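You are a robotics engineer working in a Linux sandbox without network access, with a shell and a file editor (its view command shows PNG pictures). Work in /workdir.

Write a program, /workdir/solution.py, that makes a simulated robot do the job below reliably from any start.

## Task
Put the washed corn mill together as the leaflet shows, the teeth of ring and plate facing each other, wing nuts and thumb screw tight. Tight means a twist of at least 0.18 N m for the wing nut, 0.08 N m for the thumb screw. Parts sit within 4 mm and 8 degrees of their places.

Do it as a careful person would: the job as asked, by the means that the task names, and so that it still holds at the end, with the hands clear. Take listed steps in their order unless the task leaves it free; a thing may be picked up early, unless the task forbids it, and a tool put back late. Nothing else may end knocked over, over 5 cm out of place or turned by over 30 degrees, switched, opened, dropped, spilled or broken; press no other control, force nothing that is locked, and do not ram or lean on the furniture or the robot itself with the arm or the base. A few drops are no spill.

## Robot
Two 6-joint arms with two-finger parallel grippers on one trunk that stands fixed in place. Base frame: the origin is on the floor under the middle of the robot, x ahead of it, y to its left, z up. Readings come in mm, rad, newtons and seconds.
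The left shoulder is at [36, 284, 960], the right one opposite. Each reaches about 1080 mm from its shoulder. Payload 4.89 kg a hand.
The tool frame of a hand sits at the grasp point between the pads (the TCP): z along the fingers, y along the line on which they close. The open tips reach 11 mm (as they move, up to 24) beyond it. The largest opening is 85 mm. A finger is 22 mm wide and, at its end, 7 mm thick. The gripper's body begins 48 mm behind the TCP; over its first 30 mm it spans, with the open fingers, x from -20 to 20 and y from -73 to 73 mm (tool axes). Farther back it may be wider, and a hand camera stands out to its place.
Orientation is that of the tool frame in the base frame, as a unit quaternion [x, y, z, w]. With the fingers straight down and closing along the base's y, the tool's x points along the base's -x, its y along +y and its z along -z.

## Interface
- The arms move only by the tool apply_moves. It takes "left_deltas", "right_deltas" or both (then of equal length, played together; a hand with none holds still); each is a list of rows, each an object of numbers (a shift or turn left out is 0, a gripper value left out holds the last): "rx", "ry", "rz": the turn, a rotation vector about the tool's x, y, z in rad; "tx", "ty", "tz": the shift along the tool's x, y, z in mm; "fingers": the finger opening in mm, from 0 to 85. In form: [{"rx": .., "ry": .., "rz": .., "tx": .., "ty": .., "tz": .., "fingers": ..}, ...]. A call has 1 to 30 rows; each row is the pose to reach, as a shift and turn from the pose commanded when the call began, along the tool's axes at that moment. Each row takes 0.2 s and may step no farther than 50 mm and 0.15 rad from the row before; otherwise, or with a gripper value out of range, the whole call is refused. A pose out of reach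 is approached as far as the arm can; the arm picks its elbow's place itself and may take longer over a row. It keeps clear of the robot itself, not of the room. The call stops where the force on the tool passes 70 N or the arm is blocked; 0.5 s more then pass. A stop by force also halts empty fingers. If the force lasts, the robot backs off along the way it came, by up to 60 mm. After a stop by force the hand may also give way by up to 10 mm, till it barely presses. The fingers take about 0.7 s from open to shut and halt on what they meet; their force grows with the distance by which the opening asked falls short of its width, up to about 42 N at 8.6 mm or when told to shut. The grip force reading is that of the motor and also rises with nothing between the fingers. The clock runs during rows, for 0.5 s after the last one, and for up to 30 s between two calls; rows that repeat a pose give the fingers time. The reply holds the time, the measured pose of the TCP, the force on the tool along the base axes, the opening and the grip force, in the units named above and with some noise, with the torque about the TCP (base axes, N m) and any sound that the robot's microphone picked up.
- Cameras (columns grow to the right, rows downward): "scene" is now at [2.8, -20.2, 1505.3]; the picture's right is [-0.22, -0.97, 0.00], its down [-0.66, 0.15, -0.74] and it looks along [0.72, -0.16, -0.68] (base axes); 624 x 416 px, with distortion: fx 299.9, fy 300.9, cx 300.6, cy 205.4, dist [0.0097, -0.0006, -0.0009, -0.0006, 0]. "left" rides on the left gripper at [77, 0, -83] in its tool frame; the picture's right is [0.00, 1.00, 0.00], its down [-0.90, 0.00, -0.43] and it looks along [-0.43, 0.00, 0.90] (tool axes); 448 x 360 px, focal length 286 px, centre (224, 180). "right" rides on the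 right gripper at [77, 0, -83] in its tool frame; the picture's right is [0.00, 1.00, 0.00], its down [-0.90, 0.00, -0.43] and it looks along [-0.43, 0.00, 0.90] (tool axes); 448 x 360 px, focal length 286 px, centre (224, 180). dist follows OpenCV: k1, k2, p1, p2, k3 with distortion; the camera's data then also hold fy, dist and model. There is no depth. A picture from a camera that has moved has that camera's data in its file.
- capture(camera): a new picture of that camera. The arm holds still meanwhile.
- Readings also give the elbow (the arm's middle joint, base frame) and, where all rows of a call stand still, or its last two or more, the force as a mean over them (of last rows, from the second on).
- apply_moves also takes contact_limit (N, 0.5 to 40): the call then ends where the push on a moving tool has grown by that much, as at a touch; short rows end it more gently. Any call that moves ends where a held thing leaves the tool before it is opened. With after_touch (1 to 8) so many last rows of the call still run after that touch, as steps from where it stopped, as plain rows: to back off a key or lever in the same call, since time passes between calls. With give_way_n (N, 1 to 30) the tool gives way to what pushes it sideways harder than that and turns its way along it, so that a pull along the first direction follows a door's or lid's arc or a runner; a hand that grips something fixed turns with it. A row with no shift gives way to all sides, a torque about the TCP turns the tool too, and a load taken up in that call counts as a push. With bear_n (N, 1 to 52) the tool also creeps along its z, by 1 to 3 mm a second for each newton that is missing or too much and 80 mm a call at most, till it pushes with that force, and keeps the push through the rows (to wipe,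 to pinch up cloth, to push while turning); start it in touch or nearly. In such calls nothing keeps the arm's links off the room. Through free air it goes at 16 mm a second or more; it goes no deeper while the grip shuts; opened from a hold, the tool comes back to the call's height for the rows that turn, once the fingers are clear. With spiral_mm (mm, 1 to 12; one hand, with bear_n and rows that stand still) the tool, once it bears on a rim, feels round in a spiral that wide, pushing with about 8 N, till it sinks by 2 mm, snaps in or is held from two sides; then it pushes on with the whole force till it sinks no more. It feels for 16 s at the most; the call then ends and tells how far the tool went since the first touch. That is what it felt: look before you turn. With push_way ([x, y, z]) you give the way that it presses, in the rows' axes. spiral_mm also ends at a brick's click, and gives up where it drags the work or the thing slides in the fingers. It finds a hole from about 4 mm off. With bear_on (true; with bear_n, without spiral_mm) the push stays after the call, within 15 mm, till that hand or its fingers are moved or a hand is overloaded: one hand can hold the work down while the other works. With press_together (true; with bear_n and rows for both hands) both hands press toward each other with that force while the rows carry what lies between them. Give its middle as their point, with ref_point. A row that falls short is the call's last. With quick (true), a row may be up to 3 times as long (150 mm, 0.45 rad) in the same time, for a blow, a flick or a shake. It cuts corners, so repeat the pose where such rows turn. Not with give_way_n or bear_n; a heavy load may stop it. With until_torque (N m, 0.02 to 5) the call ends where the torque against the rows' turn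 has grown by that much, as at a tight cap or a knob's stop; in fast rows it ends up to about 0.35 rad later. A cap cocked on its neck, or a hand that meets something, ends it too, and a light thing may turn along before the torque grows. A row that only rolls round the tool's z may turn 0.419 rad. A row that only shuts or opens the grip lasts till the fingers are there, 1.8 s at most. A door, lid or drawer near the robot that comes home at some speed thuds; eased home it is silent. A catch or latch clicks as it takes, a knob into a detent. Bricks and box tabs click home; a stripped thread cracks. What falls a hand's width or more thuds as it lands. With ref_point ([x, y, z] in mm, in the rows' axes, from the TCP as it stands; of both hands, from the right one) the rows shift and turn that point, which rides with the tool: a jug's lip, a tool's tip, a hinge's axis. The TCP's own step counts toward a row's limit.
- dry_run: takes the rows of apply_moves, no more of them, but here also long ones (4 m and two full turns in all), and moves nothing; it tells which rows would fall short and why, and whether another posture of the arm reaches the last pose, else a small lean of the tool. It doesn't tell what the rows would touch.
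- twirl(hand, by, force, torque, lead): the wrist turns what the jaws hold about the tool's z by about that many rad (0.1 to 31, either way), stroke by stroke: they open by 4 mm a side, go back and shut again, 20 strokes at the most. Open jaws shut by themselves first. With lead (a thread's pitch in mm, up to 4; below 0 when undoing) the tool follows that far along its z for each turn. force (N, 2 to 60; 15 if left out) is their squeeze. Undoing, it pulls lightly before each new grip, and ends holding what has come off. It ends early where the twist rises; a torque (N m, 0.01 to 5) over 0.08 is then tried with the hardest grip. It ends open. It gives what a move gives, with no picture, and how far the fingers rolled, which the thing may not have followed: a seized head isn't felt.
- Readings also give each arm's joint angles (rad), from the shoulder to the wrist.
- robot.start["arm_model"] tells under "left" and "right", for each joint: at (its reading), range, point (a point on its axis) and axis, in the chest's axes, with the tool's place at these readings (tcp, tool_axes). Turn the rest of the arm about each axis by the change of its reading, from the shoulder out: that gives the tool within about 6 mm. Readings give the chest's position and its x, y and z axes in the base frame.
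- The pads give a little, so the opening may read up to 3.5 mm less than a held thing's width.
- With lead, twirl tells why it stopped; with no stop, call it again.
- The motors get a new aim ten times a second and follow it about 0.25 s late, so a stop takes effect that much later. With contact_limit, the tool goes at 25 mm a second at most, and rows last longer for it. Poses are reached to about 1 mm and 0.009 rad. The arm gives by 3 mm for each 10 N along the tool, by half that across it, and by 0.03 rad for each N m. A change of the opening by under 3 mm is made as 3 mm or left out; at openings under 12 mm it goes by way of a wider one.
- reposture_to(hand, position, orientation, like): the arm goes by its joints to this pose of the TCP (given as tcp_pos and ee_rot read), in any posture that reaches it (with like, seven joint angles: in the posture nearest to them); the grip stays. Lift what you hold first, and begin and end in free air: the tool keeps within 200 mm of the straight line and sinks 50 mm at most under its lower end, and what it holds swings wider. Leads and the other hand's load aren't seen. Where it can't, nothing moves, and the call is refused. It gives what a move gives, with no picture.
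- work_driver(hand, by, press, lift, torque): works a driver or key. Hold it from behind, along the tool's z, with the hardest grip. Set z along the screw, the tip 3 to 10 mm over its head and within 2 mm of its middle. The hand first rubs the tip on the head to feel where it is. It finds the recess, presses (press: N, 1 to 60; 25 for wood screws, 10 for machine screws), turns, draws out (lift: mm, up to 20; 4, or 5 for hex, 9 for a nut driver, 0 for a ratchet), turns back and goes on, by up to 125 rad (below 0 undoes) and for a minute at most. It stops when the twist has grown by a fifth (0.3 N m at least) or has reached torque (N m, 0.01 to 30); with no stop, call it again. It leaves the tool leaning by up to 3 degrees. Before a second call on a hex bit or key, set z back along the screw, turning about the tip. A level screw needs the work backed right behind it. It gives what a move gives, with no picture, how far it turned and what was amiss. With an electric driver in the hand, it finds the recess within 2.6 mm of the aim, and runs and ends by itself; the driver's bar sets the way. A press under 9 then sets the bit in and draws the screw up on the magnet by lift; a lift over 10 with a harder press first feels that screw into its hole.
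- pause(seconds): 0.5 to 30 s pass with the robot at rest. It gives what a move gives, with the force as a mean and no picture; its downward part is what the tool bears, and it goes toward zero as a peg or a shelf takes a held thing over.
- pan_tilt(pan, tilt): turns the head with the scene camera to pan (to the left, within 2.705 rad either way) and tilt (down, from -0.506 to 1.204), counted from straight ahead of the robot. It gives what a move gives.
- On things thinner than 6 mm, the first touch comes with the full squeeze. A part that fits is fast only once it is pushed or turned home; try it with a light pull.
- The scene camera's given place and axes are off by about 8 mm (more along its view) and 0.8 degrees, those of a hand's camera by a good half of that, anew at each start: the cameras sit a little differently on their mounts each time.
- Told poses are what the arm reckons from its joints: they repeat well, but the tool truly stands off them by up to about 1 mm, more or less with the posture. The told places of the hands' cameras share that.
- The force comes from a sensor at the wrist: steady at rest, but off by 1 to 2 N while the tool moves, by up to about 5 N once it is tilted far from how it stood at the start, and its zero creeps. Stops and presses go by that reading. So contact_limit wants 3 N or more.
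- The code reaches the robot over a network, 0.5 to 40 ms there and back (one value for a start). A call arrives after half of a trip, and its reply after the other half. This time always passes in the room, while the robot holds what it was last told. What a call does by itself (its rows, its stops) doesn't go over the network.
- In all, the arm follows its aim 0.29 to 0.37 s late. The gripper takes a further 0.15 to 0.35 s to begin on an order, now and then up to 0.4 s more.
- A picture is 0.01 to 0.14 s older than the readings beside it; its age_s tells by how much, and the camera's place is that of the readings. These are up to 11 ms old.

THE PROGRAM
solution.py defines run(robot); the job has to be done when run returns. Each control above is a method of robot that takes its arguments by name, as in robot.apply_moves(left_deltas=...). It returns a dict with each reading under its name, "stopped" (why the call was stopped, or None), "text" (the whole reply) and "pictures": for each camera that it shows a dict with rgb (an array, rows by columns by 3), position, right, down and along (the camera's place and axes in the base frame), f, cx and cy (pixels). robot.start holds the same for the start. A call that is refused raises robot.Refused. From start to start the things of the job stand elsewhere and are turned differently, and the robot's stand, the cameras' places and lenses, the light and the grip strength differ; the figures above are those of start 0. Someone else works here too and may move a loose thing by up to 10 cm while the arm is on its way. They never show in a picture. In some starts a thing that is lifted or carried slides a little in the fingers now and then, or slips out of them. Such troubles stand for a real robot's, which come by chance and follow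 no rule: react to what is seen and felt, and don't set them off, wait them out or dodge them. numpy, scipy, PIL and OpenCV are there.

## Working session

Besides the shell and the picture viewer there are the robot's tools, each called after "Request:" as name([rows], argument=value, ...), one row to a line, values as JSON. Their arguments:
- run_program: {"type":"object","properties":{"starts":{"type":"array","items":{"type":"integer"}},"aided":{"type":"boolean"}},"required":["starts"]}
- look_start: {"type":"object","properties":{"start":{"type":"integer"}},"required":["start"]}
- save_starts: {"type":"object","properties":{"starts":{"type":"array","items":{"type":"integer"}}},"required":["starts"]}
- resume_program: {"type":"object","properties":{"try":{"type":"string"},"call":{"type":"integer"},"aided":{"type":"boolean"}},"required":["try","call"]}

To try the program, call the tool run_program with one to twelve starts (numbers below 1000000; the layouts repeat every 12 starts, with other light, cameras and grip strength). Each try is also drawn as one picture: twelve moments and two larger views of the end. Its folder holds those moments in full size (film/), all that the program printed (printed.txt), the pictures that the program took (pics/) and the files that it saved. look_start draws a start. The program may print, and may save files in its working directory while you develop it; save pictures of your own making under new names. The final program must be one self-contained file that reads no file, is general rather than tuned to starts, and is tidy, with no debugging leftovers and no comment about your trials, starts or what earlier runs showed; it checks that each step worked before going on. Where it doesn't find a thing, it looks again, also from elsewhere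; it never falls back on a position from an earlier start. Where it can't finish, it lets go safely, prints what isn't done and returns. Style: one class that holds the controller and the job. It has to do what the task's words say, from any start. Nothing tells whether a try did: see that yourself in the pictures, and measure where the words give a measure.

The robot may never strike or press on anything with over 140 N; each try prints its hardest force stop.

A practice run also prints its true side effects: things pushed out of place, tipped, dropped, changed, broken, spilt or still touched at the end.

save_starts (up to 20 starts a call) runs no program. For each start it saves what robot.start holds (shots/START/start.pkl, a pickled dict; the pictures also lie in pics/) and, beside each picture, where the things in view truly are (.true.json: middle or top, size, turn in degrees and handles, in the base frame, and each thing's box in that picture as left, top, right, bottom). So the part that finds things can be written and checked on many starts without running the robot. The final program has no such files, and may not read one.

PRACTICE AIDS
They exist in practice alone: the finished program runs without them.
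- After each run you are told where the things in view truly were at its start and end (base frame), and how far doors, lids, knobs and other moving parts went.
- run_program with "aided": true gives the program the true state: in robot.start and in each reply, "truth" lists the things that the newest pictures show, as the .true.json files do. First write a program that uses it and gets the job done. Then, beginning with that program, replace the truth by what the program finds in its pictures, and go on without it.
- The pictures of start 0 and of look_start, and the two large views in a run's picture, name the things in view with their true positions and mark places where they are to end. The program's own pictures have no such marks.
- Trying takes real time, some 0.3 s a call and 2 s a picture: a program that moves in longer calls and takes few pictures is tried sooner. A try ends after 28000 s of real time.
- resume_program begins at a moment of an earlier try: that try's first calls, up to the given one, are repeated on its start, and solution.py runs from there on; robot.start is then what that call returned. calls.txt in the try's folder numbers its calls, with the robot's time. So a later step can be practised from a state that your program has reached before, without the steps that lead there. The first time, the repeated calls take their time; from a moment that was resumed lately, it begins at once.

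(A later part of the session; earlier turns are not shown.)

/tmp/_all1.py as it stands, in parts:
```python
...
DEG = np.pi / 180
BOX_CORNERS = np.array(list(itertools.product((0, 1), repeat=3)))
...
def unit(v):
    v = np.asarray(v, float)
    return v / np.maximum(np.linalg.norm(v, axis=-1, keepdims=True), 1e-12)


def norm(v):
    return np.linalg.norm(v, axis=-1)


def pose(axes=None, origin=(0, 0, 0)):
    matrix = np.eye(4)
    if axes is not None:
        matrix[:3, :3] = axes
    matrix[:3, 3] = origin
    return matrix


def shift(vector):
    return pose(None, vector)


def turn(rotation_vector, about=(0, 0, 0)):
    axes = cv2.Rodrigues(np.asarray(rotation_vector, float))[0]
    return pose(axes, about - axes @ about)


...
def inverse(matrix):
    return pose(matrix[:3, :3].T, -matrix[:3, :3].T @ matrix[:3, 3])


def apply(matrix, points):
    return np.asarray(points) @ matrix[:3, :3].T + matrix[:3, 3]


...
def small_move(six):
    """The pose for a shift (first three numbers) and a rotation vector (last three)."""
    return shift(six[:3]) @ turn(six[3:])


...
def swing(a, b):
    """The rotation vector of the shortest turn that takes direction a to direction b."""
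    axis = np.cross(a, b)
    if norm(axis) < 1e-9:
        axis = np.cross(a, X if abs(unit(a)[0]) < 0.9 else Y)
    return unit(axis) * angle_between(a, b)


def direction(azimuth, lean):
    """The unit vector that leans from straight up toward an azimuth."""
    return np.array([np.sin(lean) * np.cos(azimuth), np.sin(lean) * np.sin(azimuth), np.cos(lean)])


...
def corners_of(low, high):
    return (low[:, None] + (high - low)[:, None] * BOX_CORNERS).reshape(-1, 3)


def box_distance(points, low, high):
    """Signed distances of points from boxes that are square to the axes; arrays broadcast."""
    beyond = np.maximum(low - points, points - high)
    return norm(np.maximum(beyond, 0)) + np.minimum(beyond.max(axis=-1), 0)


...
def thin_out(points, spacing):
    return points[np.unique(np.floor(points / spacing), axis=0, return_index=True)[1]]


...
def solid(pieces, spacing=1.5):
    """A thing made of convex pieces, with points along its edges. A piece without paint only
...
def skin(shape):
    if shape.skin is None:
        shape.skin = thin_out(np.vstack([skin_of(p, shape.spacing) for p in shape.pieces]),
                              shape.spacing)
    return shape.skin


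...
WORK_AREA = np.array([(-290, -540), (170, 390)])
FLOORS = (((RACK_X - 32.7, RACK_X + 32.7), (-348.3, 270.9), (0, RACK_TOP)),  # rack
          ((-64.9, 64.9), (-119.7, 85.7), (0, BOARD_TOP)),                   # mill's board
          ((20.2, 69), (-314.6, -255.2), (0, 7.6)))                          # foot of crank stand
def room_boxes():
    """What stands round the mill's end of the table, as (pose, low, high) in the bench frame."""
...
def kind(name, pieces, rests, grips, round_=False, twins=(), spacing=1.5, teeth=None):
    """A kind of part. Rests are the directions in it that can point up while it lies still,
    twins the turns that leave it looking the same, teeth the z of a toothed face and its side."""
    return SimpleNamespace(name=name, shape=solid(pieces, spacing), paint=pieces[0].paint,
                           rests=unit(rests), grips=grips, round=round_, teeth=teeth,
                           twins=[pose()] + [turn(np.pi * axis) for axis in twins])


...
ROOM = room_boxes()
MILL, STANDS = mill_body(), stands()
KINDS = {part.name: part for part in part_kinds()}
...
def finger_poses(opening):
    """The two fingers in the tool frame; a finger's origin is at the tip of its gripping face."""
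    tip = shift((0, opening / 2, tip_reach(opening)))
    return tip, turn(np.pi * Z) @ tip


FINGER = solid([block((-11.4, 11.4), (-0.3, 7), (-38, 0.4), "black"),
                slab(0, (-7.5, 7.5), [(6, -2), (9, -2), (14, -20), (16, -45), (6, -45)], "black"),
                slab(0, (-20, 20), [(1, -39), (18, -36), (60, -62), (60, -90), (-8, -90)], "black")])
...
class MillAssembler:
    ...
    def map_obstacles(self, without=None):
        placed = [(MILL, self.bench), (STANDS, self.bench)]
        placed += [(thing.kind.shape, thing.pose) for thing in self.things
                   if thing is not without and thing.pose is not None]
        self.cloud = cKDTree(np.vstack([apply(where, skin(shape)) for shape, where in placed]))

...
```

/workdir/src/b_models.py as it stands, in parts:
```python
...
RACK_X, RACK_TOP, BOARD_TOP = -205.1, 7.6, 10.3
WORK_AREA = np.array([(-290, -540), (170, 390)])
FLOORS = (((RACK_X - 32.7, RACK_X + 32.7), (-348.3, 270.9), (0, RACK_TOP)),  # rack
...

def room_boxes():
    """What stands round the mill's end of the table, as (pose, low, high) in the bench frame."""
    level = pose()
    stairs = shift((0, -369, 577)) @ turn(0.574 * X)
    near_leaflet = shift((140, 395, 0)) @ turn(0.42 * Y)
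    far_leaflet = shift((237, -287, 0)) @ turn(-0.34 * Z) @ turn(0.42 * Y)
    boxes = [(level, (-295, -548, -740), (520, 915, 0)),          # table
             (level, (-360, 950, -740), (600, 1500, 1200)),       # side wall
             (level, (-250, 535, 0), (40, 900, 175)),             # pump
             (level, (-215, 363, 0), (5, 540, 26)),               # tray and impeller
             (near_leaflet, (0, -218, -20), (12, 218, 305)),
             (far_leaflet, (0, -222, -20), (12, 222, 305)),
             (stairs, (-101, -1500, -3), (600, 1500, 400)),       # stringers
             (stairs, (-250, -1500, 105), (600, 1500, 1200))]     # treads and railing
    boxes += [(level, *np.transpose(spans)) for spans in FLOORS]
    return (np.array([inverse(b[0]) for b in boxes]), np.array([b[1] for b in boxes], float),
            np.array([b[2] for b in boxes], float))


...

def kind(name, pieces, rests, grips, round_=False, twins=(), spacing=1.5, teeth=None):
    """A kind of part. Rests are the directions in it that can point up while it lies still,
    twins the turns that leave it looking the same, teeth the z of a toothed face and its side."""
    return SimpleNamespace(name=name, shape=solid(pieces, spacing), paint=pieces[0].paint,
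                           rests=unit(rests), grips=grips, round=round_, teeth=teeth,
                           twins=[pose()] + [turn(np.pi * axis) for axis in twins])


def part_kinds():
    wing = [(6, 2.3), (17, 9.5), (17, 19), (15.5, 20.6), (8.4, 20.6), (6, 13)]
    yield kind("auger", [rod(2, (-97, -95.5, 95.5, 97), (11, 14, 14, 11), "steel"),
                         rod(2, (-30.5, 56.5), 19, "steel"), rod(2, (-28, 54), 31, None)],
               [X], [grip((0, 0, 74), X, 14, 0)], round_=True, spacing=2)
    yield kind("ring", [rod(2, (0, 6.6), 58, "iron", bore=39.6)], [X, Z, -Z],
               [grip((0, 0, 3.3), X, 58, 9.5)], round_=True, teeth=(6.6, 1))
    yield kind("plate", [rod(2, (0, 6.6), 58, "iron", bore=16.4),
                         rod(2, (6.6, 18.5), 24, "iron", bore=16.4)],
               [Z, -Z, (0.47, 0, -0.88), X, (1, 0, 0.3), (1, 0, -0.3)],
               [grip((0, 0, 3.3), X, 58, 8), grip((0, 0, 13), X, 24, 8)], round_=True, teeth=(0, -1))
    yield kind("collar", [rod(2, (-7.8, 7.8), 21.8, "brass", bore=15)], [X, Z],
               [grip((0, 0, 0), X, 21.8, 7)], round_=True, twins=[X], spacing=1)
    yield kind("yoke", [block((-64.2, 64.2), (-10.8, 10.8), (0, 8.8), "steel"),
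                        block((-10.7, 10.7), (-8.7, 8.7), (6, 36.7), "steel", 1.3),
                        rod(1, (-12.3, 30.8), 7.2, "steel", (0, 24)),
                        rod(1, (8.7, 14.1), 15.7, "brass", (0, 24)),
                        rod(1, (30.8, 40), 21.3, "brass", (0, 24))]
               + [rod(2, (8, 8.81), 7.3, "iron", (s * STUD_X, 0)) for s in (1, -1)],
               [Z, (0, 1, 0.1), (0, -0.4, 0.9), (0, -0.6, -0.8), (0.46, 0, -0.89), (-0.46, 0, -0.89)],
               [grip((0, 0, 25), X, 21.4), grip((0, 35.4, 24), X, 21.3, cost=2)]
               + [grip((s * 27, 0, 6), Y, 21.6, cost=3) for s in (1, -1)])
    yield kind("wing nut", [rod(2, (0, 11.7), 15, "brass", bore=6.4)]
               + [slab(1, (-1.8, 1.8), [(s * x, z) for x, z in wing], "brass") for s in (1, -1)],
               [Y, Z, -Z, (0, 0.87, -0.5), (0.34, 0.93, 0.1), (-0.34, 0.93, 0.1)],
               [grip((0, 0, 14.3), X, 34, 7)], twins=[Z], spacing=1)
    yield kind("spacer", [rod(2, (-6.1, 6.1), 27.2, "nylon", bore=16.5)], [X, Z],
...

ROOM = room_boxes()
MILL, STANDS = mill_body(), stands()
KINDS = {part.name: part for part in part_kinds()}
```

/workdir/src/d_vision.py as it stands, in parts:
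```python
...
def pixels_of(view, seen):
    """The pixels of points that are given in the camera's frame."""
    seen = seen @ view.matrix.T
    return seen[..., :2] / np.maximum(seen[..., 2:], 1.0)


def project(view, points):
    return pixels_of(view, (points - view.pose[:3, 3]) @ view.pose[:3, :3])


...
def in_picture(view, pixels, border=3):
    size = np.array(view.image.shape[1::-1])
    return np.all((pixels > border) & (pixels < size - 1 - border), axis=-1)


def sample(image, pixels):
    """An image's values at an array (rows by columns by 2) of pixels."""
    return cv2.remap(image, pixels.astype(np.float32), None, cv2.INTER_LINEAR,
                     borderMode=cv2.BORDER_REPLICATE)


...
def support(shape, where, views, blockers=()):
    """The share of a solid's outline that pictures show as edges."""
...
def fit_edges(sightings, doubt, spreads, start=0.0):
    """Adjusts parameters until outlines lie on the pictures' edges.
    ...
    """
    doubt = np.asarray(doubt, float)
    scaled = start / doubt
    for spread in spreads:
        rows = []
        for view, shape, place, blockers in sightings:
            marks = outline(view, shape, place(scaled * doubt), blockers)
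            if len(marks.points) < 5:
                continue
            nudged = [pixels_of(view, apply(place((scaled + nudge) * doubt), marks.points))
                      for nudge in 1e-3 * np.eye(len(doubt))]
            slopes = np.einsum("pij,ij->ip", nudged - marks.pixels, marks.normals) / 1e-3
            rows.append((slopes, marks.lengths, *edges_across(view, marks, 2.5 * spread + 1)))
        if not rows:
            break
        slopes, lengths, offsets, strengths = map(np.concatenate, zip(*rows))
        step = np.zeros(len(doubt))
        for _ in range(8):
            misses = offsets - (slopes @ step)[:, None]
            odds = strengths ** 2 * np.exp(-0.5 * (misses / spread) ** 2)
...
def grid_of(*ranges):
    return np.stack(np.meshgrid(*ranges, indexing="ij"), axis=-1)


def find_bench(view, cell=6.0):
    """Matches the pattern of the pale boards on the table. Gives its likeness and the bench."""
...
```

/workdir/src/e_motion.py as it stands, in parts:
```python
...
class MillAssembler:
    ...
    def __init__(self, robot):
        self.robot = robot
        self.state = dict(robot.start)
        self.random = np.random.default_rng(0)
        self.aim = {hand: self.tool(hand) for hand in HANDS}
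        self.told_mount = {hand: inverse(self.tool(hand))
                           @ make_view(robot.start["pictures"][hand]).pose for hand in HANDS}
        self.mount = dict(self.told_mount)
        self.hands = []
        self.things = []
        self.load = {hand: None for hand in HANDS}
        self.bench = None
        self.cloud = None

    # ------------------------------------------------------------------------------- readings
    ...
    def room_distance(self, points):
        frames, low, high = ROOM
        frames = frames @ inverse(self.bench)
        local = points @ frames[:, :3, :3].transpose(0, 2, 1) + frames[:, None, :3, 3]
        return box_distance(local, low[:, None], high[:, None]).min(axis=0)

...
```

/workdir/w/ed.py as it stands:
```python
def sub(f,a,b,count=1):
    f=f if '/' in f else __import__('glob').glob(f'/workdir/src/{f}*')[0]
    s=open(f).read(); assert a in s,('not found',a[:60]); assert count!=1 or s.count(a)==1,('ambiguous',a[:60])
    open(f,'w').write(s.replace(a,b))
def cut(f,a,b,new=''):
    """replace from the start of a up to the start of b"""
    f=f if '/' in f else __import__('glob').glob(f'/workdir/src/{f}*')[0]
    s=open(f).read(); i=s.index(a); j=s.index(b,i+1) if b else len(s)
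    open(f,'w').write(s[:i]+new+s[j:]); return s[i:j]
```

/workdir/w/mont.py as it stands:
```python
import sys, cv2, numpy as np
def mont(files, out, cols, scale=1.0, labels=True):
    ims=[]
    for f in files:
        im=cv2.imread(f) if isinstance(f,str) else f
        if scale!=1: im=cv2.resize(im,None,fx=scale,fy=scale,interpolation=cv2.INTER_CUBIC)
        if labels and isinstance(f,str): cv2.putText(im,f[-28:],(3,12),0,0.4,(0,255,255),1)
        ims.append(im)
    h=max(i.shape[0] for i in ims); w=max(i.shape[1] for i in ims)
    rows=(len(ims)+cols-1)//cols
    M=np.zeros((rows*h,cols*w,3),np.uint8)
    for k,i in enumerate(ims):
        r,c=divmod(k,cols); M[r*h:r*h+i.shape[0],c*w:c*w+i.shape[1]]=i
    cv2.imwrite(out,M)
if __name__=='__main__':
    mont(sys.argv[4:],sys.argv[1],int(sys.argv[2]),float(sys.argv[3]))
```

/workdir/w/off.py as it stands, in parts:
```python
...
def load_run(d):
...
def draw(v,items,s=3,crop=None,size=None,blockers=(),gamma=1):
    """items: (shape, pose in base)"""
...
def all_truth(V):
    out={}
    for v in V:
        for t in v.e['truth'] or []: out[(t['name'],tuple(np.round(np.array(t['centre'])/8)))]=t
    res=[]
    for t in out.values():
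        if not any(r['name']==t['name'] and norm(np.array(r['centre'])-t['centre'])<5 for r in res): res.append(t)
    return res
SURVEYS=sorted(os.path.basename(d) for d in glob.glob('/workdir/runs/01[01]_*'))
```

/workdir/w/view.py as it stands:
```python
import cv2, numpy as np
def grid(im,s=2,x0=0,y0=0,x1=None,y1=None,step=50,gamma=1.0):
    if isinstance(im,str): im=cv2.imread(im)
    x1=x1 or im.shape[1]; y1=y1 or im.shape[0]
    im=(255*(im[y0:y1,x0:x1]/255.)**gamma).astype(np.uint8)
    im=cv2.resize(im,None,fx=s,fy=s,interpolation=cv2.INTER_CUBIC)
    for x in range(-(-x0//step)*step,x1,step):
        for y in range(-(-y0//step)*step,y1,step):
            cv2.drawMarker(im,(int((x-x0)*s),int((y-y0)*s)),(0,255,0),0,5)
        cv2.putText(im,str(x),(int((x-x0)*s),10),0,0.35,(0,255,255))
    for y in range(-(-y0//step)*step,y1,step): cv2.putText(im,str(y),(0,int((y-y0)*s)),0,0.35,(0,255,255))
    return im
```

View /workdir/w/a.png

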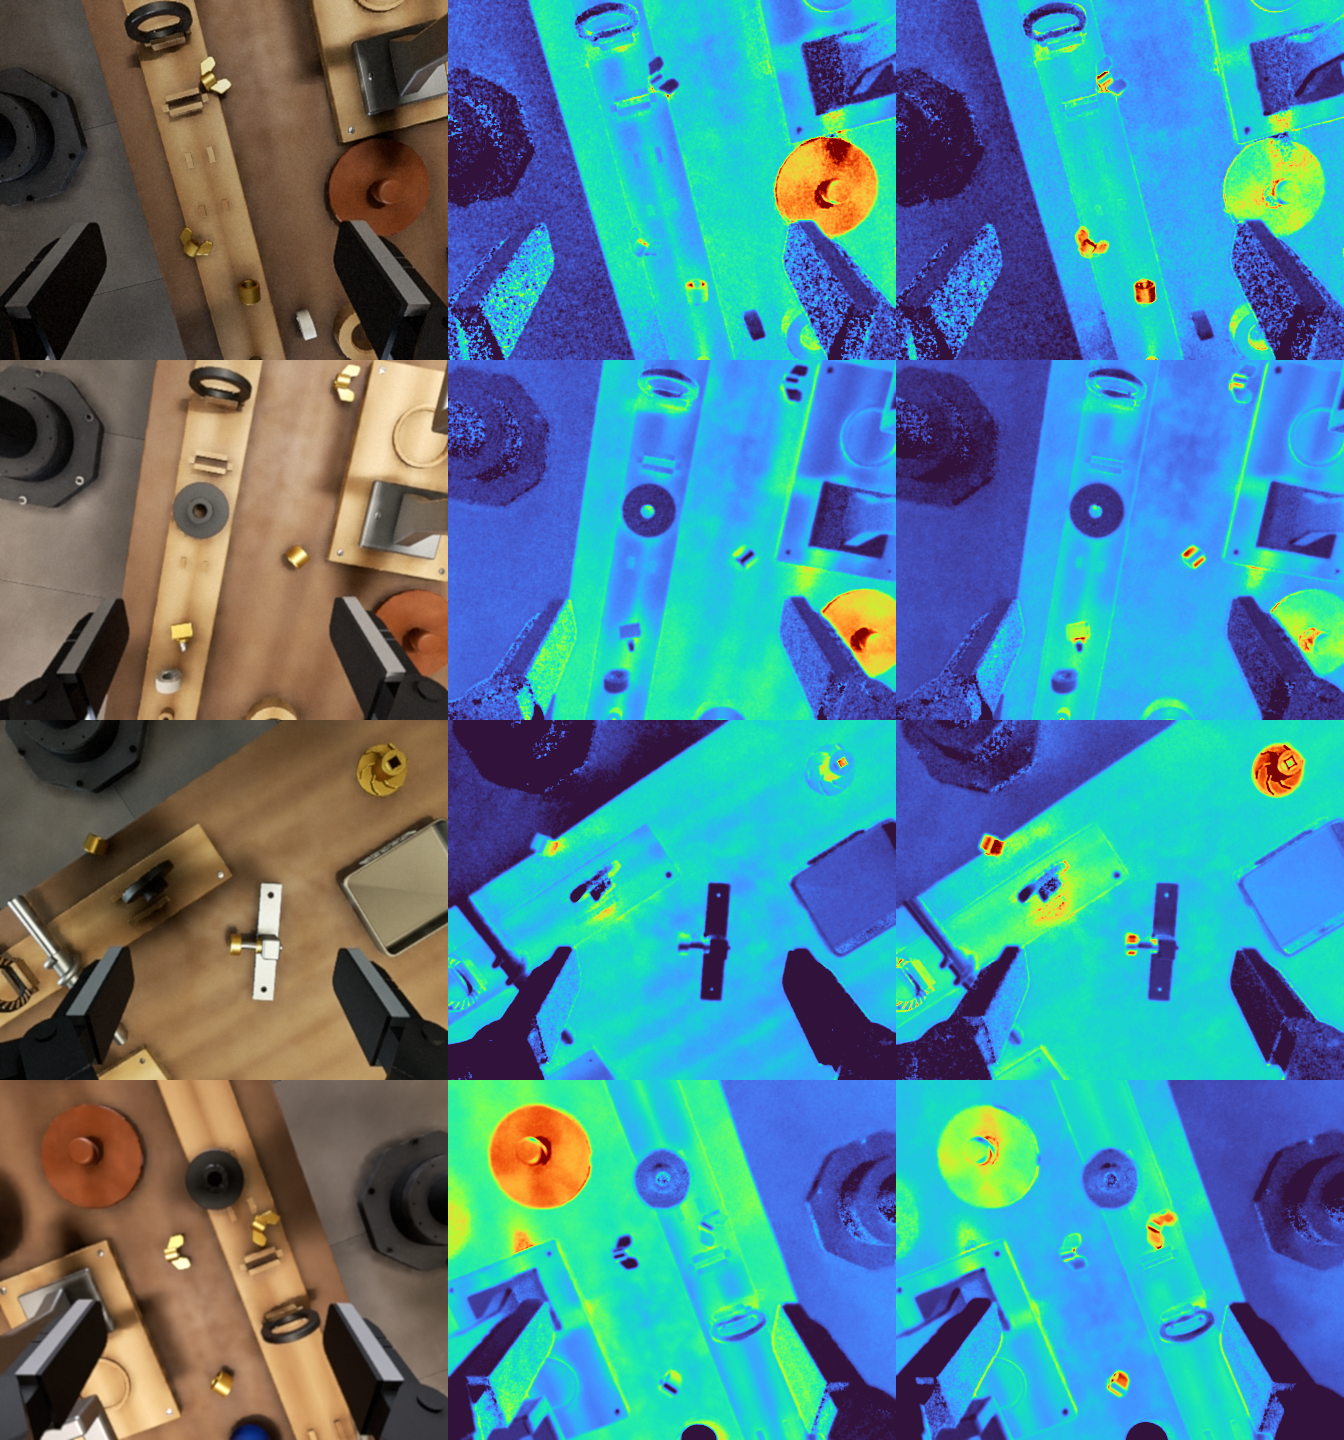

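```bash
cd /workdir && cat >> src/d_vision.py <<'EOF'


def find_leaflet(view, bench):
    """The pose of the mill's leaflet in the bench frame: where its frame is white against dark."""
    along, up = np.linspace(-195, 195, 14), np.linspace(15, 280, 8)
    rim = np.array([(0, y, z) for y in along for z in (0, 297)]
                   + [(0, y, z) for y in (-210, 210) for z in up])
    inward = 9 * (np.sign(np.clip(rim, (0, -200, 10), (0, 200, 290)) - rim))
    feet = grid_of(np.arange(80, 380, 6), np.arange(-420, -100, 6), [0]).reshape(-1, 1, 3)
    white, best = np.log(view.image.min(axis=2) + 8), (-np.inf, None)
    for yaw in np.arange(-33, 34, 3) * DEG:
        leaning = turn(yaw * Z) @ turn(LEAFLET_LEAN * Y)
        inside, outside = (sample(white, project(view, apply(bench, feet + apply(leaning, edge))))
                           for edge in (rim + inward, rim - inward))
        contrast = np.clip(inside - outside, -0.3, 0.3).mean(axis=1)
        if contrast.max() > best[0]:
            best = contrast.max(), shift(feet[contrast.argmax(), 0]) @ leaning
    return best[1]


def cover(view, corner_sets, grow=0):
    """The mask of the pixels that convex bodies, given by their corners, take up."""
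    mask = np.zeros(view.image.shape[:2], np.uint8)
    for corners in corner_sets:
        seen = apply(inverse(view.pose), corners)
        if seen[:, 2].max() > 20:
            pixels = np.clip(pixels_of(view, np.maximum(seen, (-np.inf, -np.inf, 20))), -9e3, 9e3)
            cv2.fillConvexPoly(mask, cv2.convexHull(pixels.round().astype(np.int32)), 1)
    return cv2.dilate(mask, np.ones((2 * grow + 1,) * 2, np.uint8)) > 0


def bodies(shape, where):
    return [apply(where, piece.corners) for piece in shape.pieces]


def read_paints(view, bench, room):
    """Notes in a view where loose parts can show, and how much each pixel looks like a paint."""
    tiles = grid_of(np.arange(-288, 200, 100), np.arange(-543, 400, 100), [0]).reshape(-1, 1, 3)
    hiding = [apply(inverse(local), corners_of(low[None], high[None]))
              for local, low, high in list(zip(*room))[2:6]]
    hiding += [p.corners for p in MILL.pieces + STANDS.pieces if p.middle[2] > 25 or p.paint != "pine"]
    fingers = [c for finger in finger_poses(view.opening) for c in bodies(FINGER, view.tool @ finger)]
    view.free = cover(view, apply(bench, tiles + BOX_CORNERS * (100, 100, 0)))
    view.free &= ~cover(view, [apply(bench, corners) for corners in hiding] + fingers, 2)
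    red, green, blue = np.log(view.image + 6).transpose(2, 0, 1)
    ruddy, golden = red - green, green - blue
    wood = view.free & (red - blue > 0.15) & (green > 3.7) & (ruddy < 0.5)
    wood_ruddy, wood_golden, wood_light = (
        [np.median(channel[wood]) for channel in (ruddy, golden, green)] if wood.sum() > 2000
        else (0.25, 0.3, 4.7))
    yellow = golden - ruddy - min(wood_golden - wood_ruddy, 0.17)
    grey = (0.55 * (wood_ruddy + wood_golden) - ruddy - golden) / 0.1
    glint = np.minimum((0.4 * wood_ruddy - ruddy) / 0.04, (yellow - 0.1) / 0.06)
    paints = {"steel": np.minimum(grey, (golden + 0.25) / 0.1),
              "iron": np.maximum(grey, np.minimum((wood_light - 0.7 - green) / 0.2, grey + 2.5)),
              "nylon": np.minimum(grey, (green - wood_light + 0.1) / 0.2),
              "brass": np.maximum((yellow - 0.33) / 0.1, glint),
              "red": np.minimum((ruddy - wood_ruddy - 0.14) / 0.08, (-yellow - 0.05) / 0.06),
              "blue": (-0.2 - golden) / 0.15}
    view.paints = {paint: np.clip(0.5 + 0.5 * value, 0, 1).astype(np.float32)
                   for paint, value in paints.items()}


def evidence(view, kind):
    """Per pixel: 1 where it has one of a part's paints, -1 where not, 0 where that can't be told."""
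    painted = np.max([view.paints[paint] for paint in kind.paints], axis=0)
    return (2 * painted - 1) * view.free


def likely_spots(kind, views, bench, count):
    """The places in the work area where most of a part's main paint shows."""
    (near, right), (far, left) = WORK_AREA
    floor = apply(bench, grid_of(np.arange(near, far, 3), np.arange(right, left, 3),
                                 [min(kind.shape.radius, 50) * 0.4])[:, :, 0])
    total, weights = 0.0, 0.2
    for view in views:
        pixels = project(view, floor)
        weight = sample(view.free.astype(np.float32), pixels) * in_picture(view, pixels)
        weight *= unit(view.pose[:3, 3] - floor)[..., 2] ** 4
        total, weights = total + weight * sample(view.paints[kind.paint], pixels), weights + weight
    heat, spots = cv2.GaussianBlur(total / weights, (0, 0), kind.shape.radius / 9), []
    while len(spots) < count and heat.max() > 0.06:
        spots.append(floor[np.unravel_index(heat.argmax(), heat.shape)])
        heat[norm(floor - spots[-1]) < min(1.3 * kind.shape.radius, 55)] = 0
    return spots


def best_views(views, spot, radius, count=3):
    """Near, steep and unhindered views of a spot that differ in their direction."""
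    around = spot + grid_of(*[np.linspace(-0.7, 0.7, 5) * radius] * 2, [0])[:, :, 0]
    sights, worth = unit([view.pose[:3, 3] - spot for view in views]), []
    for view, sight in zip(views, sights):
        pixels = project(view, around)
        shown = np.mean(sample(view.free.astype(np.float32), pixels) * in_picture(view, pixels))
        worth.append(shown ** 2 * sight[2] / norm(view.pose[:3, 3] - spot) ** 2 * (shown > 0.35))
    worth, chosen = np.array(worth), []
    while len(chosen) < count and worth.max() > 0:
        chosen.append(views[worth.argmax()])
        worth *= np.minimum(norm(sights - sights[worth.argmax()]), 0.5)
    return chosen


def floor_under(bench, points):
    """The height of the table or board under each point."""
    low, high = np.transpose(FLOORS, (2, 0, 1))
    over = box_distance(apply(inverse(bench), points)[..., None, :2], low[:, :2], high[:, :2]) < 0
    return bench[2, 3] + (over * high[:, 2]).max(axis=-1)


def resting(kind, up, yaw, spot, bench):
    """A part's pose as it lies at a spot with one of its directions pointing up."""
    where = shift(spot) @ turn(yaw * Z) @ turn(swing(up, Z)) @ shift(-kind.shape.middle)
    points = apply(where, kind.points)
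    return shift((floor_under(bench, points) - points[:, 2]).max() * Z) @ where


def difference(kind, a, b):
    """How far a part's rim moves from one pose to another, turns that don't show left aside."""
    middle = kind.shape.middle
    axes = slice(2, 3) if kind.round else slice(0, 3)
    turned = min(norm(((a @ twin)[:3, axes] - b[:3, axes]).T).max() for twin in kind.twins)
    return norm(apply(a, middle) - apply(b, middle)) + turned * kind.shape.radius


def guesses(kind, spot, views, bench, count):
    """Resting poses near a spot whose silhouettes best cover the part's paints."""
    cell = kind.shape.radius / 16
    floor = spot + grid_of(*[np.arange(-34, 35) * cell] * 2, [0])[:, :, 0]
    patches = []
    for view in views:
        pixels = project(view, floor)
        soft = cv2.GaussianBlur(evidence(view, kind), (0, 0), 0.4 * cell)
        patches.append((sample(soft, pixels) + 0.2) * in_picture(view, pixels))
    found = []
    for up in kind.rests:
        yaws = 1 if kind.round and abs(up[2]) > 0.99 else 60 if kind.shape.radius > 65 else 24
        for yaw in np.arange(yaws) * 2 * np.pi / yaws:
            where, covered = resting(kind, up, yaw, spot, bench), 0.0
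            for view, patch in zip(views, patches):
                eye = view.pose[:3, 3]
                rays = apply(where, kind.points) - eye
                cells = (eye - spot + rays * (spot[2] - eye[2]) / rays[:, 2:])[:, :2] / cell
                silhouette = np.zeros((45, 45), np.float32)
                silhouette[tuple(np.clip(cells + 22.5, 0, 44).astype(int).T)] = 1
                covered = covered + cv2.matchTemplate(patch, silhouette, cv2.TM_CCORR)
            row, column = np.unravel_index(covered.argmax(), covered.shape)
            found.append((covered.max(), up, yaw, floor[row + 22, column + 22]))
    chosen = []
    for covered, *lie in sorted(found, key=lambda item: -item[0]):
        where = resting(kind, *lie, bench)
        if covered <= 0 or len(chosen) == count:
            break
        if all(difference(kind, where, known) > 0.33 * kind.shape.radius for known in chosen):
            chosen.append(where)
    return chosen


def fit_pose(shape, where, views, doubt, spreads, blockers=(), axes=None):
    """Adjusts a solid's pose to pictures. The doubt is along and about the given axes."""
    pivot = pose(axes, apply(where, shape.middle))
    rest = inverse(pivot) @ where

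    def place(x, view):
        return inverse(view.pose) @ pivot @ small_move(x) @ rest

    sightings = [(view, shape, partial(place, view=view), blockers) for view in views]
    return pivot @ small_move(fit_edges(sightings, doubt, spreads)) @ rest


def stripes(kind, where, view):
    """How plainly the face of ring or plate that is turned to a camera shows teeth, 0 to 1."""
    front = apply(inverse(where), view.pose[:3, 3])[2] > 0
    angles = np.arange(192) * 2 * np.pi / 192
    circle = np.c_[24.5 * np.cos(angles), 24.5 * np.sin(angles), np.full(192, 6.6 * front)]
    light = np.log(sample(view.image, project(view, apply(where, circle))[None])[0, :, 1] + 20)
    waves = np.abs((np.diff(light, append=light[0]) * np.exp(24j * angles)).reshape(6, -1).mean(axis=1))
    return float(np.clip(np.median(waves) / 0.03 - 0.3, 0, 1))


def likeness(kind, where, views, blockers=()):
    """How well a part at a pose explains pictures, by edges, paint and teeth."""
    middle = apply(where, kind.shape.middle)
    shared, total, teeth = 0.0, 1.0, []
    for view in views:
        scale = view.matrix[0, 0] / norm(view.pose[:3, 3] - middle)
        own = np.zeros(view.free.shape, np.uint8)
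        pixels = project(view, apply(where, skin(kind.shape)))
        own[tuple(pixels[in_picture(view, pixels)].round().astype(int).T[::-1])] = 1
        own = cv2.morphologyEx(own, cv2.MORPH_CLOSE, np.ones((5, 5), np.uint8))
        around = cv2.dilate(own, np.ones((2 * int(10 * scale) + 1,) * 2, np.uint8)) * view.free > 0
        painted, own = (evidence(view, kind)[around] + 1) / 2, own[around] > 0
        shared, total = shared + 2 * painted[own].sum(), total + own.sum() + painted.sum()
        facing = unit(view.pose[:3, 3] - middle) @ where[:3, 2] * kind.teeth
        if abs(facing) > 0.4:
            teeth.append(abs(stripes(kind, where, view) - (facing < 0)))
    return (support(kind.shape, where, views, blockers) * shared / total
            * (0.5 + 0.5 * np.mean(teeth) if teeth else 1))


def recognise(kind, spot, views, bench, blockers, count=4, hunches=()):
    """The likeness and the pose of a part that is supposed to lie at a spot."""
    views, best = best_views(views, spot, kind.shape.radius), (0.0, None)
    for where in list(hunches) + guesses(kind, spot, views, bench, count) if views else ():
        lean = min(0.15, 4 / kind.shape.radius)
        spreads = (5, 3, 2, 1.2, 0.8)[kind.shape.radius < 25:]
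        where = fit_pose(kind.shape, where, views, (4, 4, 2, lean, lean, 0.2), spreads, blockers)
        best = max(best, (likeness(kind, where, views, blockers), where), key=lambda item: item[0])
    return best
EOF
python - <<'EOF'
exec(open('/workdir/w/ed.py').read())
sub('b','def room_boxes():','def room_boxes(leaflet):')
sub('b','''    near_leaflet = shift((140, 395, 0)) @ turn(0.42 * Y)
    far_leaflet = shift((237, -287, 0)) @ turn(-0.34 * Z) @ turn(0.42 * Y)
''','''    pump_leaflet = shift((141, 390, 0)) @ turn(LEAFLET_LEAN * Y)
''')
sub('b','''             (near_leaflet, (0, -218, -20), (12, 218, 305)),
             (far_leaflet, (0, -222, -20), (12, 222, 305)),''','''             (pump_leaflet, (0, -215, 0), (12, 215, 305)),
             (leaflet, (-10, -222, 0), (12, 222, 310)),''')
sub('b','ROOM = room_boxes()\n','')
sub('b','WORK_AREA =','LEAFLET_LEAN = 0.47\nWORK_AREA =')
cut('b','def kind(','def part_kinds','''def kind_of(name, pieces, rests, grips, round_=False, twins=(), spacing=1.5, teeth=0):
    """A kind of part. Rests are the directions in it that can point up while it lies still,
    twins the half turns that leave it looking the same, teeth the side of z that has them."""
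    shape = solid(pieces, spacing)
    return SimpleNamespace(name=name, shape=shape, points=thin_out(skin(shape), shape.radius / 22),
                           paint=pieces[0].paint, paints={p.paint for p in pieces} - {None},
                           rests=unit(rests), grips=grips, round=round_, teeth=teeth,
                           twins=[pose()] + [turn(np.pi * axis) for axis in twins])


''')
sub('b','yield kind(','yield kind_of(',0)
sub('b','teeth=(6.6, 1)','teeth=1'); sub('b','teeth=(0, -1)','teeth=-1')
sub('b','7.3, "iron"','7.3, "steel"')
sub('e','frames, low, high = ROOM','frames, low, high = self.room')
sub('e','        self.bench = None\n','        self.bench = None\n        self.room = None\n')
sub('f','''                continue
            self.map_obstacles()
''','''                continue
            self.room = room_boxes(find_leaflet(scene, self.bench))
            self.map_obstacles()
''')
EOF
cat > w/c2.py <<'EOF'
exec(open('/workdir/w/off.py').read())
NAME={'auger':'feed auger','ring':'grinding ring','plate':'grinding plate','collar':'brass collar','spacer':'nylon spacer','lid':'wooden hopper lid','cup':'small enamel cup'}
import sys
for r in [r for r in SURVEYS if r[-2:] in sys.argv[1:]]:
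    V=load_run(r); s=int(r.split('start')[1]); B=V[-1].bench; T=all_truth(V)
    L=find_leaflet(V[0],find_bench(V[0])[1]); room=room_boxes(L); yaw=np.arctan2(-L[0,1],L[1,1])
    t=time.time(); V=[v for v in V if v.hand]
    for v in V: read_paints(v,B,room)
    print('==',s%12,'leaflet',(L[:3,3]+96*direction(yaw,np.pi/2))[:2],round(yaw/DEG-90))
    bl=[(MILL,B)]; ims=[]
    cr=B@shift((44.6,-299.4,134.8))@turn(X*.02)
    for v in V: v.free&=~cover(v,bodies(KINDS['crank'].shape,cr),2)
    for name in ('cup','lid','hopper','yoke','auger','plate','ring','spacer','collar','wing nut','thumb screw'):
        k=KINDS[name]; res=[]
        for sp in likely_spots(k,V,B,{'brass':6,'steel':4,'iron':3}.get(k.paint,2)):
            sc,W=recognise(k,sp,V,B,bl)
            if W is not None: res.append((sc,W))
        res.sort(key=lambda x:-x[0]); tr=[np.array(t['centre']) for t in T if t['name']==NAME.get(name,name)]
        print('  %-11s'%name,' '.join('%.2f/%.0f'%(sc,min(norm(apply(W,k.shape.middle)-c) for c in tr)) for sc,W in res[:5]),' up',res[0][1][2,:3], res[1][1][2,:3] if name=='wing nut' else '')
        for sc,W in res[:1+(name=='wing nut')]: ims.append(draw(best_views(V,apply(W,k.shape.middle),k.shape.radius)[0],[(k.shape,W)],size=(115,115)))
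        if k.paint!='brass':
            for v in V: v.free&=~cover(v,bodies(k.shape,res[0][1]),2)
    print(time.time()-t); mont(ims,f'w/o{s}.png',12)
EOF
export OMP_NUM_THREADS=1 OPENBLAS_NUM_THREADS=1; (python w/c2.py 24 27 > w/o1.txt 2>&1 & python w/c2.py 28 34 >w/o2.txt 2>&1; wait); cat w/o1.txt w/o2.txt
```

```text
== 0 leaflet [ 351.3  -305.67] -108
Traceback (most recent call last):
  File "/workdir/w/c2.py", line 16, in <module>
    sc,W=recognise(k,sp,V,B,bl)
         ~~~~~~~~~^^^^^^^^^^^^^
  File "/tmp/_all3.py", line 903, in recognise
    spreads = (5, 3, 2, 1.2, 0.8)[kind.shape.radius < 25:]
              ~~~~~~~~~~~~~~~~~~~^^^^^^^^^^^^^^^^^^^^^^^^^
TypeError: slice indices must be integers or None or have an __index__ method
== 4 leaflet [ 366.82 -291.02] -99
Traceback (most recent call last):
  File "/workdir/w/c2.py", line 16, in <module>
    sc,W=recognise(k,sp,V,B,bl)
         ~~~~~~~~~^^^^^^^^^^^^^
  File "/tmp/_all0.py", line 903, in recognise
    spreads = (5, 3, 2, 1.2, 0.8)[kind.shape.radius < 25:]
              ~~~~~~~~~~~~~~~~~~~^^^^^^^^^^^^^^^^^^^^^^^^^
TypeError: slice indices must be integers or None or have an __index__ method
```

```bash
cd /workdir && sed -i 's/spreads = (5, 3, 2, 1.2, 0.8)\[kind.shape.radius < 25:\]/spreads = (3, 2, 1.2, 0.8) if kind.shape.radius < 25 else (5, 3, 2, 1.2, 0.8)/' src/d_vision.py
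export OMP_NUM_THREADS=1 OPENBLAS_NUM_THREADS=1; (python w/c2.py 24 27 > w/o1.txt 2>&1 & python w/c2.py 28 34 >w/o2.txt 2>&1; wait); cat w/o1.txt w/o2.txt; python w/mont.py w/a.png 1 1 w/o24.png w/o27.png w/o28.png w/o34.png
```

```text
== 0 leaflet [ 351.3  -305.67] -108
  cup         0.53/1 0.27/11  up [-0.01  0.01  1.  ] 
  lid         0.49/2 0.49/2  up [-0.01  0.01  1.  ] 
  hopper      0.52/1 0.50/1 0.50/1  up [0.   0.01 1.  ] 
  yoke        0.64/1 0.63/1 0.52/27 0.15/125  up [0. 0. 1.] 
  auger       0.26/7 0.17/607 0.11/479  up [1.   0.01 0.  ] 
  plate       0.52/0 0.03/512  up [ 0.48 -0.17 -0.86] 
  ring        0.07/210 0.06/345  up [ 0.98  0.01 -0.22] 
Traceback (most recent call last):
  File "/workdir/w/c2.py", line 20, in <module>
    for sc,W in res[:1+(name=='wing nut')]: ims.append(draw(best_views(V,apply(W,k.shape.middle),k.shape.radius)[0],[(k.shape,W)],size=(115,115)))
                                                            ~~~~~~~~~~~~~~~~~~~~~~~~~~~~~~~~~~~~~~~~~~~~~~~~~~~~^^^
IndexError: list index out of range
== 4 leaflet [ 366.82 -291.02] -99
  cup         0.45/2 0.43/2  up [0.01 0.01 1.  ] 
  lid         0.41/2 0.41/2  up [-0.    0.02  1.  ] 
  hopper      0.56/1 0.55/1 0.50/1  up [-0.01  0.01  1.  ] 
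  yoke        0.58/2 0.20/367 0.20/319 0.09/383  up [ 0.   -0.01  1.  ] 
  auger       0.18/113 0.16/364 0.15/138 0.09/99  up [ 0.99 -0.01  0.11] 
  plate       0.48/0 0.24/372 0.20/353  up [ 0.06 -0.06  1.  ] 
  ring        0.20/215 0.16/204 0.08/431  up [ 1.   -0.01 -0.01] 
  spacer      0.51/2 0.33/163  up [1.   0.01 0.02] 
  collar      0.51/1 0.39/474 0.21/165 0.21/153 0.21/140  up [ 1.   -0.04 -0.01] 
  wing nut    0.55/2 0.54/1 0.24/323 0.23/148  up [-0.03  0.99 -0.11] [-0.04  1.    0.06]
  thumb screw 0.39/2 0.30/472 0.21/321 0.19/333 0.18/317  up [ 0.08  0.98 -0.17] 
12.870267868041992
== 10 leaflet [ 305.9  -274.04] -78
  cup         0.58/1 0.29/6  up [-0.    0.01  1.  ] 
  lid         0.50/2 0.47/1  up [0.01 0.01 1.  ] 
  hopper      0.55/2 0.09/602  up [ 0.01 -0.    1.  ] 
  yoke        0.64/1 0.27/166 0.27/166 0.10/441  up [0.   0.01 1.  ] 
  auger       0.22/57 0.20/50 0.16/107 0.12/546  up [ 1.   -0.   -0.01] 
  plate       0.53/1 0.24/496 0.20/525  up [0.01 0.   1.  ] 
  ring        0.20/194 0.15/72 0.13/228  up [ 0.99  0.01 -0.12] 
  spacer      0.60/1 0.33/221  up [ 1.    0.04 -0.01] 
  collar      0.53/1 0.36/179 0.25/79 0.24/78 0.22/220  up [ 1.    0.01 -0.03] 
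  wing nut    0.61/2 0.57/1 0.28/238 0.22/74 0.06/246  up [ 0.01  1.   -0.  ] [0.02 1.   0.01]
  thumb screw 0.53/1 0.27/182 0.22/236 0.19/389 0.11/568  up [-0.12  0.98 -0.18] 
11.733505725860596[ WARN:0@0.008] global loadsave.cpp:275 findDecoder imread_('w/o24.png'): can't open/read file: check file path/integrity
[ WARN:0@0.008] global loadsave.cpp:275 findDecoder imread_('w/o27.png'): can't open/read file: check file path/integrity
Traceback (most recent call last):
  File "/workdir/w/mont.py", line 16, in <module>
    mont(sys.argv[4:],sys.argv[1],int(sys.argv[2]),float(sys.argv[3]))
    ~~~~^^^^^^^^^^^^^^^^^^^^^^^^^^^^^^^^^^^^^^^^^^^^^^^^^^^^^^^^^^^^^^
  File "/workdir/w/mont.py", line 9, in mont
    h=max(i.shape[0] for i in ims); w=max(i.shape[1] for i in ims)
  File "/workdir/w/mont.py", line 9, in <genexpr>
    h=max(i.shape[0] for i in ims); w=max(i.shape[1] for i in ims)
          ^^^^^^^
AttributeError: 'NoneType' object has no attribute 'shape'
```

View /workdir/w/a.png

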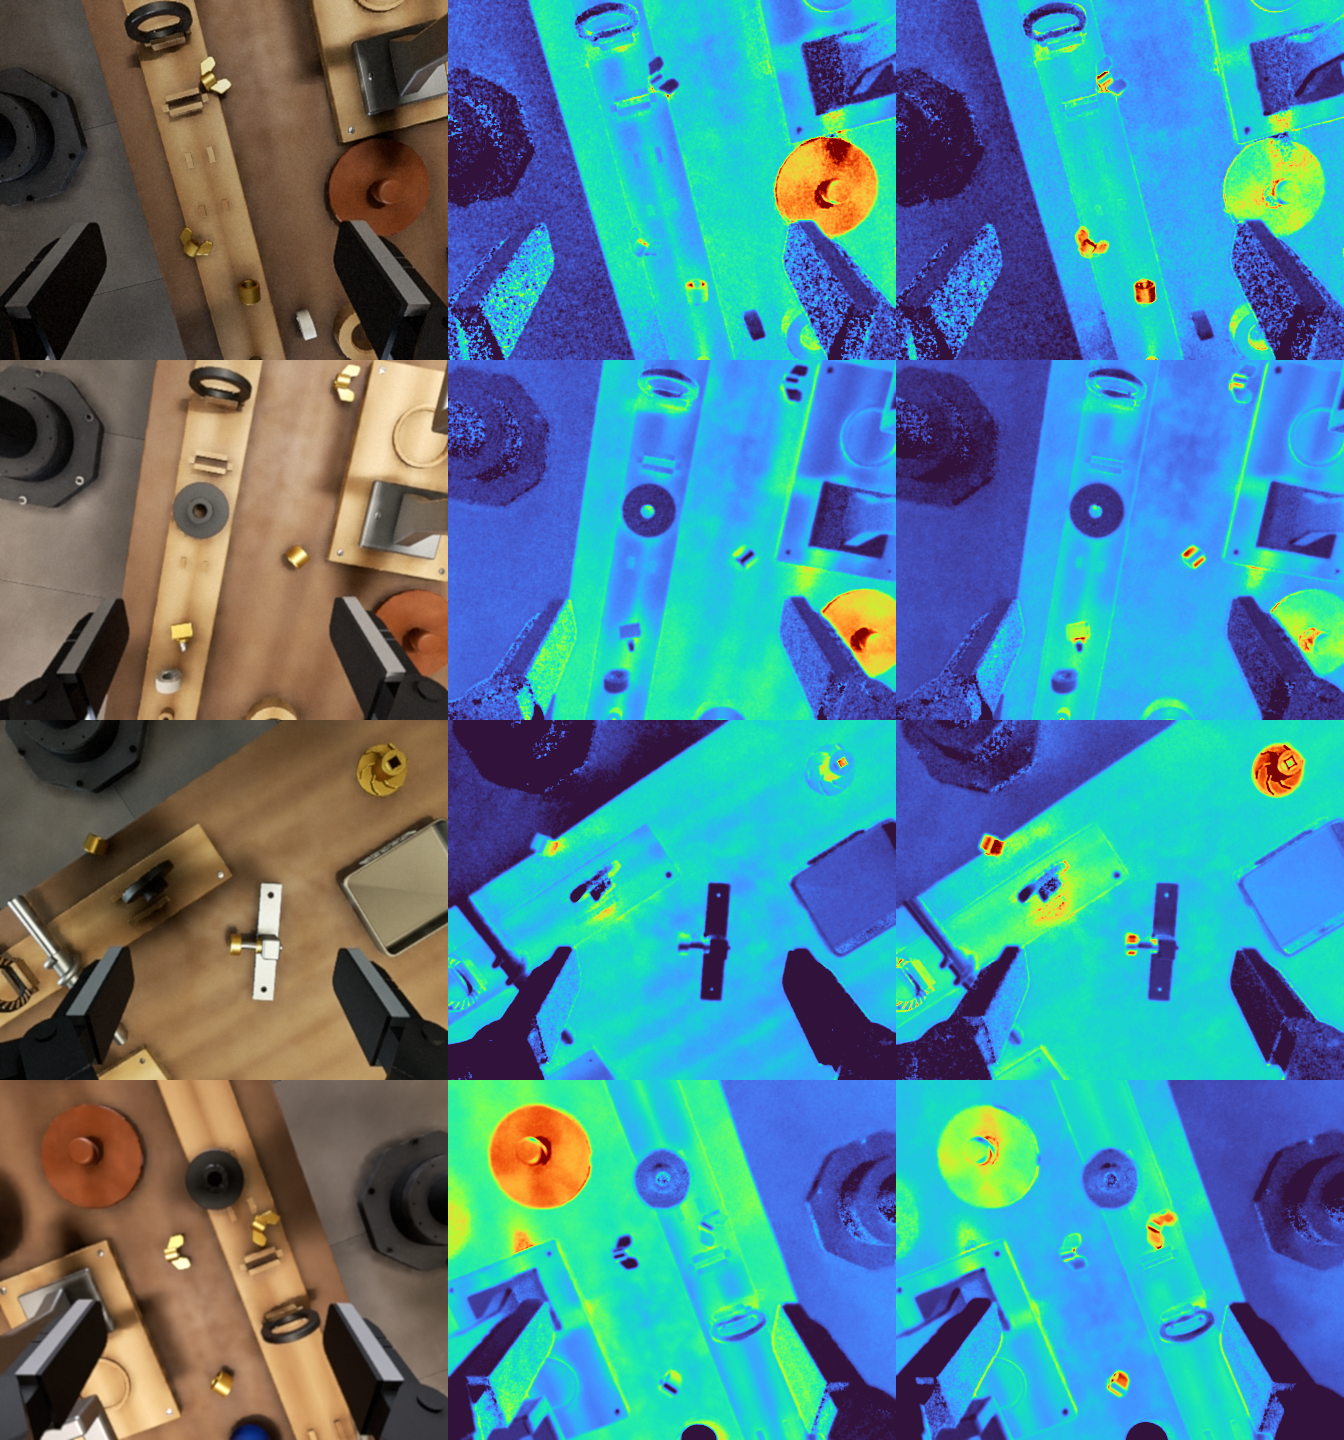

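```bash
cd /workdir && cat > w/c3.py <<'EOF'
exec(open('/workdir/w/off.py').read())
ims=[]
for r in ('011_start24','010_start28','011_start34','011_start30'):
    V=load_run(r); B=V[-1].bench; T=all_truth(V); room=room_boxes(find_leaflet(V[0],find_bench(V[0])[1])); V=[v for v in V if v.hand]
    for v in V: read_paints(v,B,room)
    c=np.array([t for t in T if t['name']=='feed auger'][0]['centre'])
    for v in best_views(V,c,97)[:2]:
        px=project(v,c+grid_of(np.arange(-115,115,.68),np.arange(-115,115,.68),[0])[:,:,0])
        ims+=[sample(v.bgr,px),cv2.cvtColor((127*sample(evidence(v,KINDS['auger']),px)+128).astype(np.uint8),cv2.COLOR_GRAY2BGR)]
mont(ims,'w/a.png',4)
EOF
python w/c3.py
```

```text
(no output)
```

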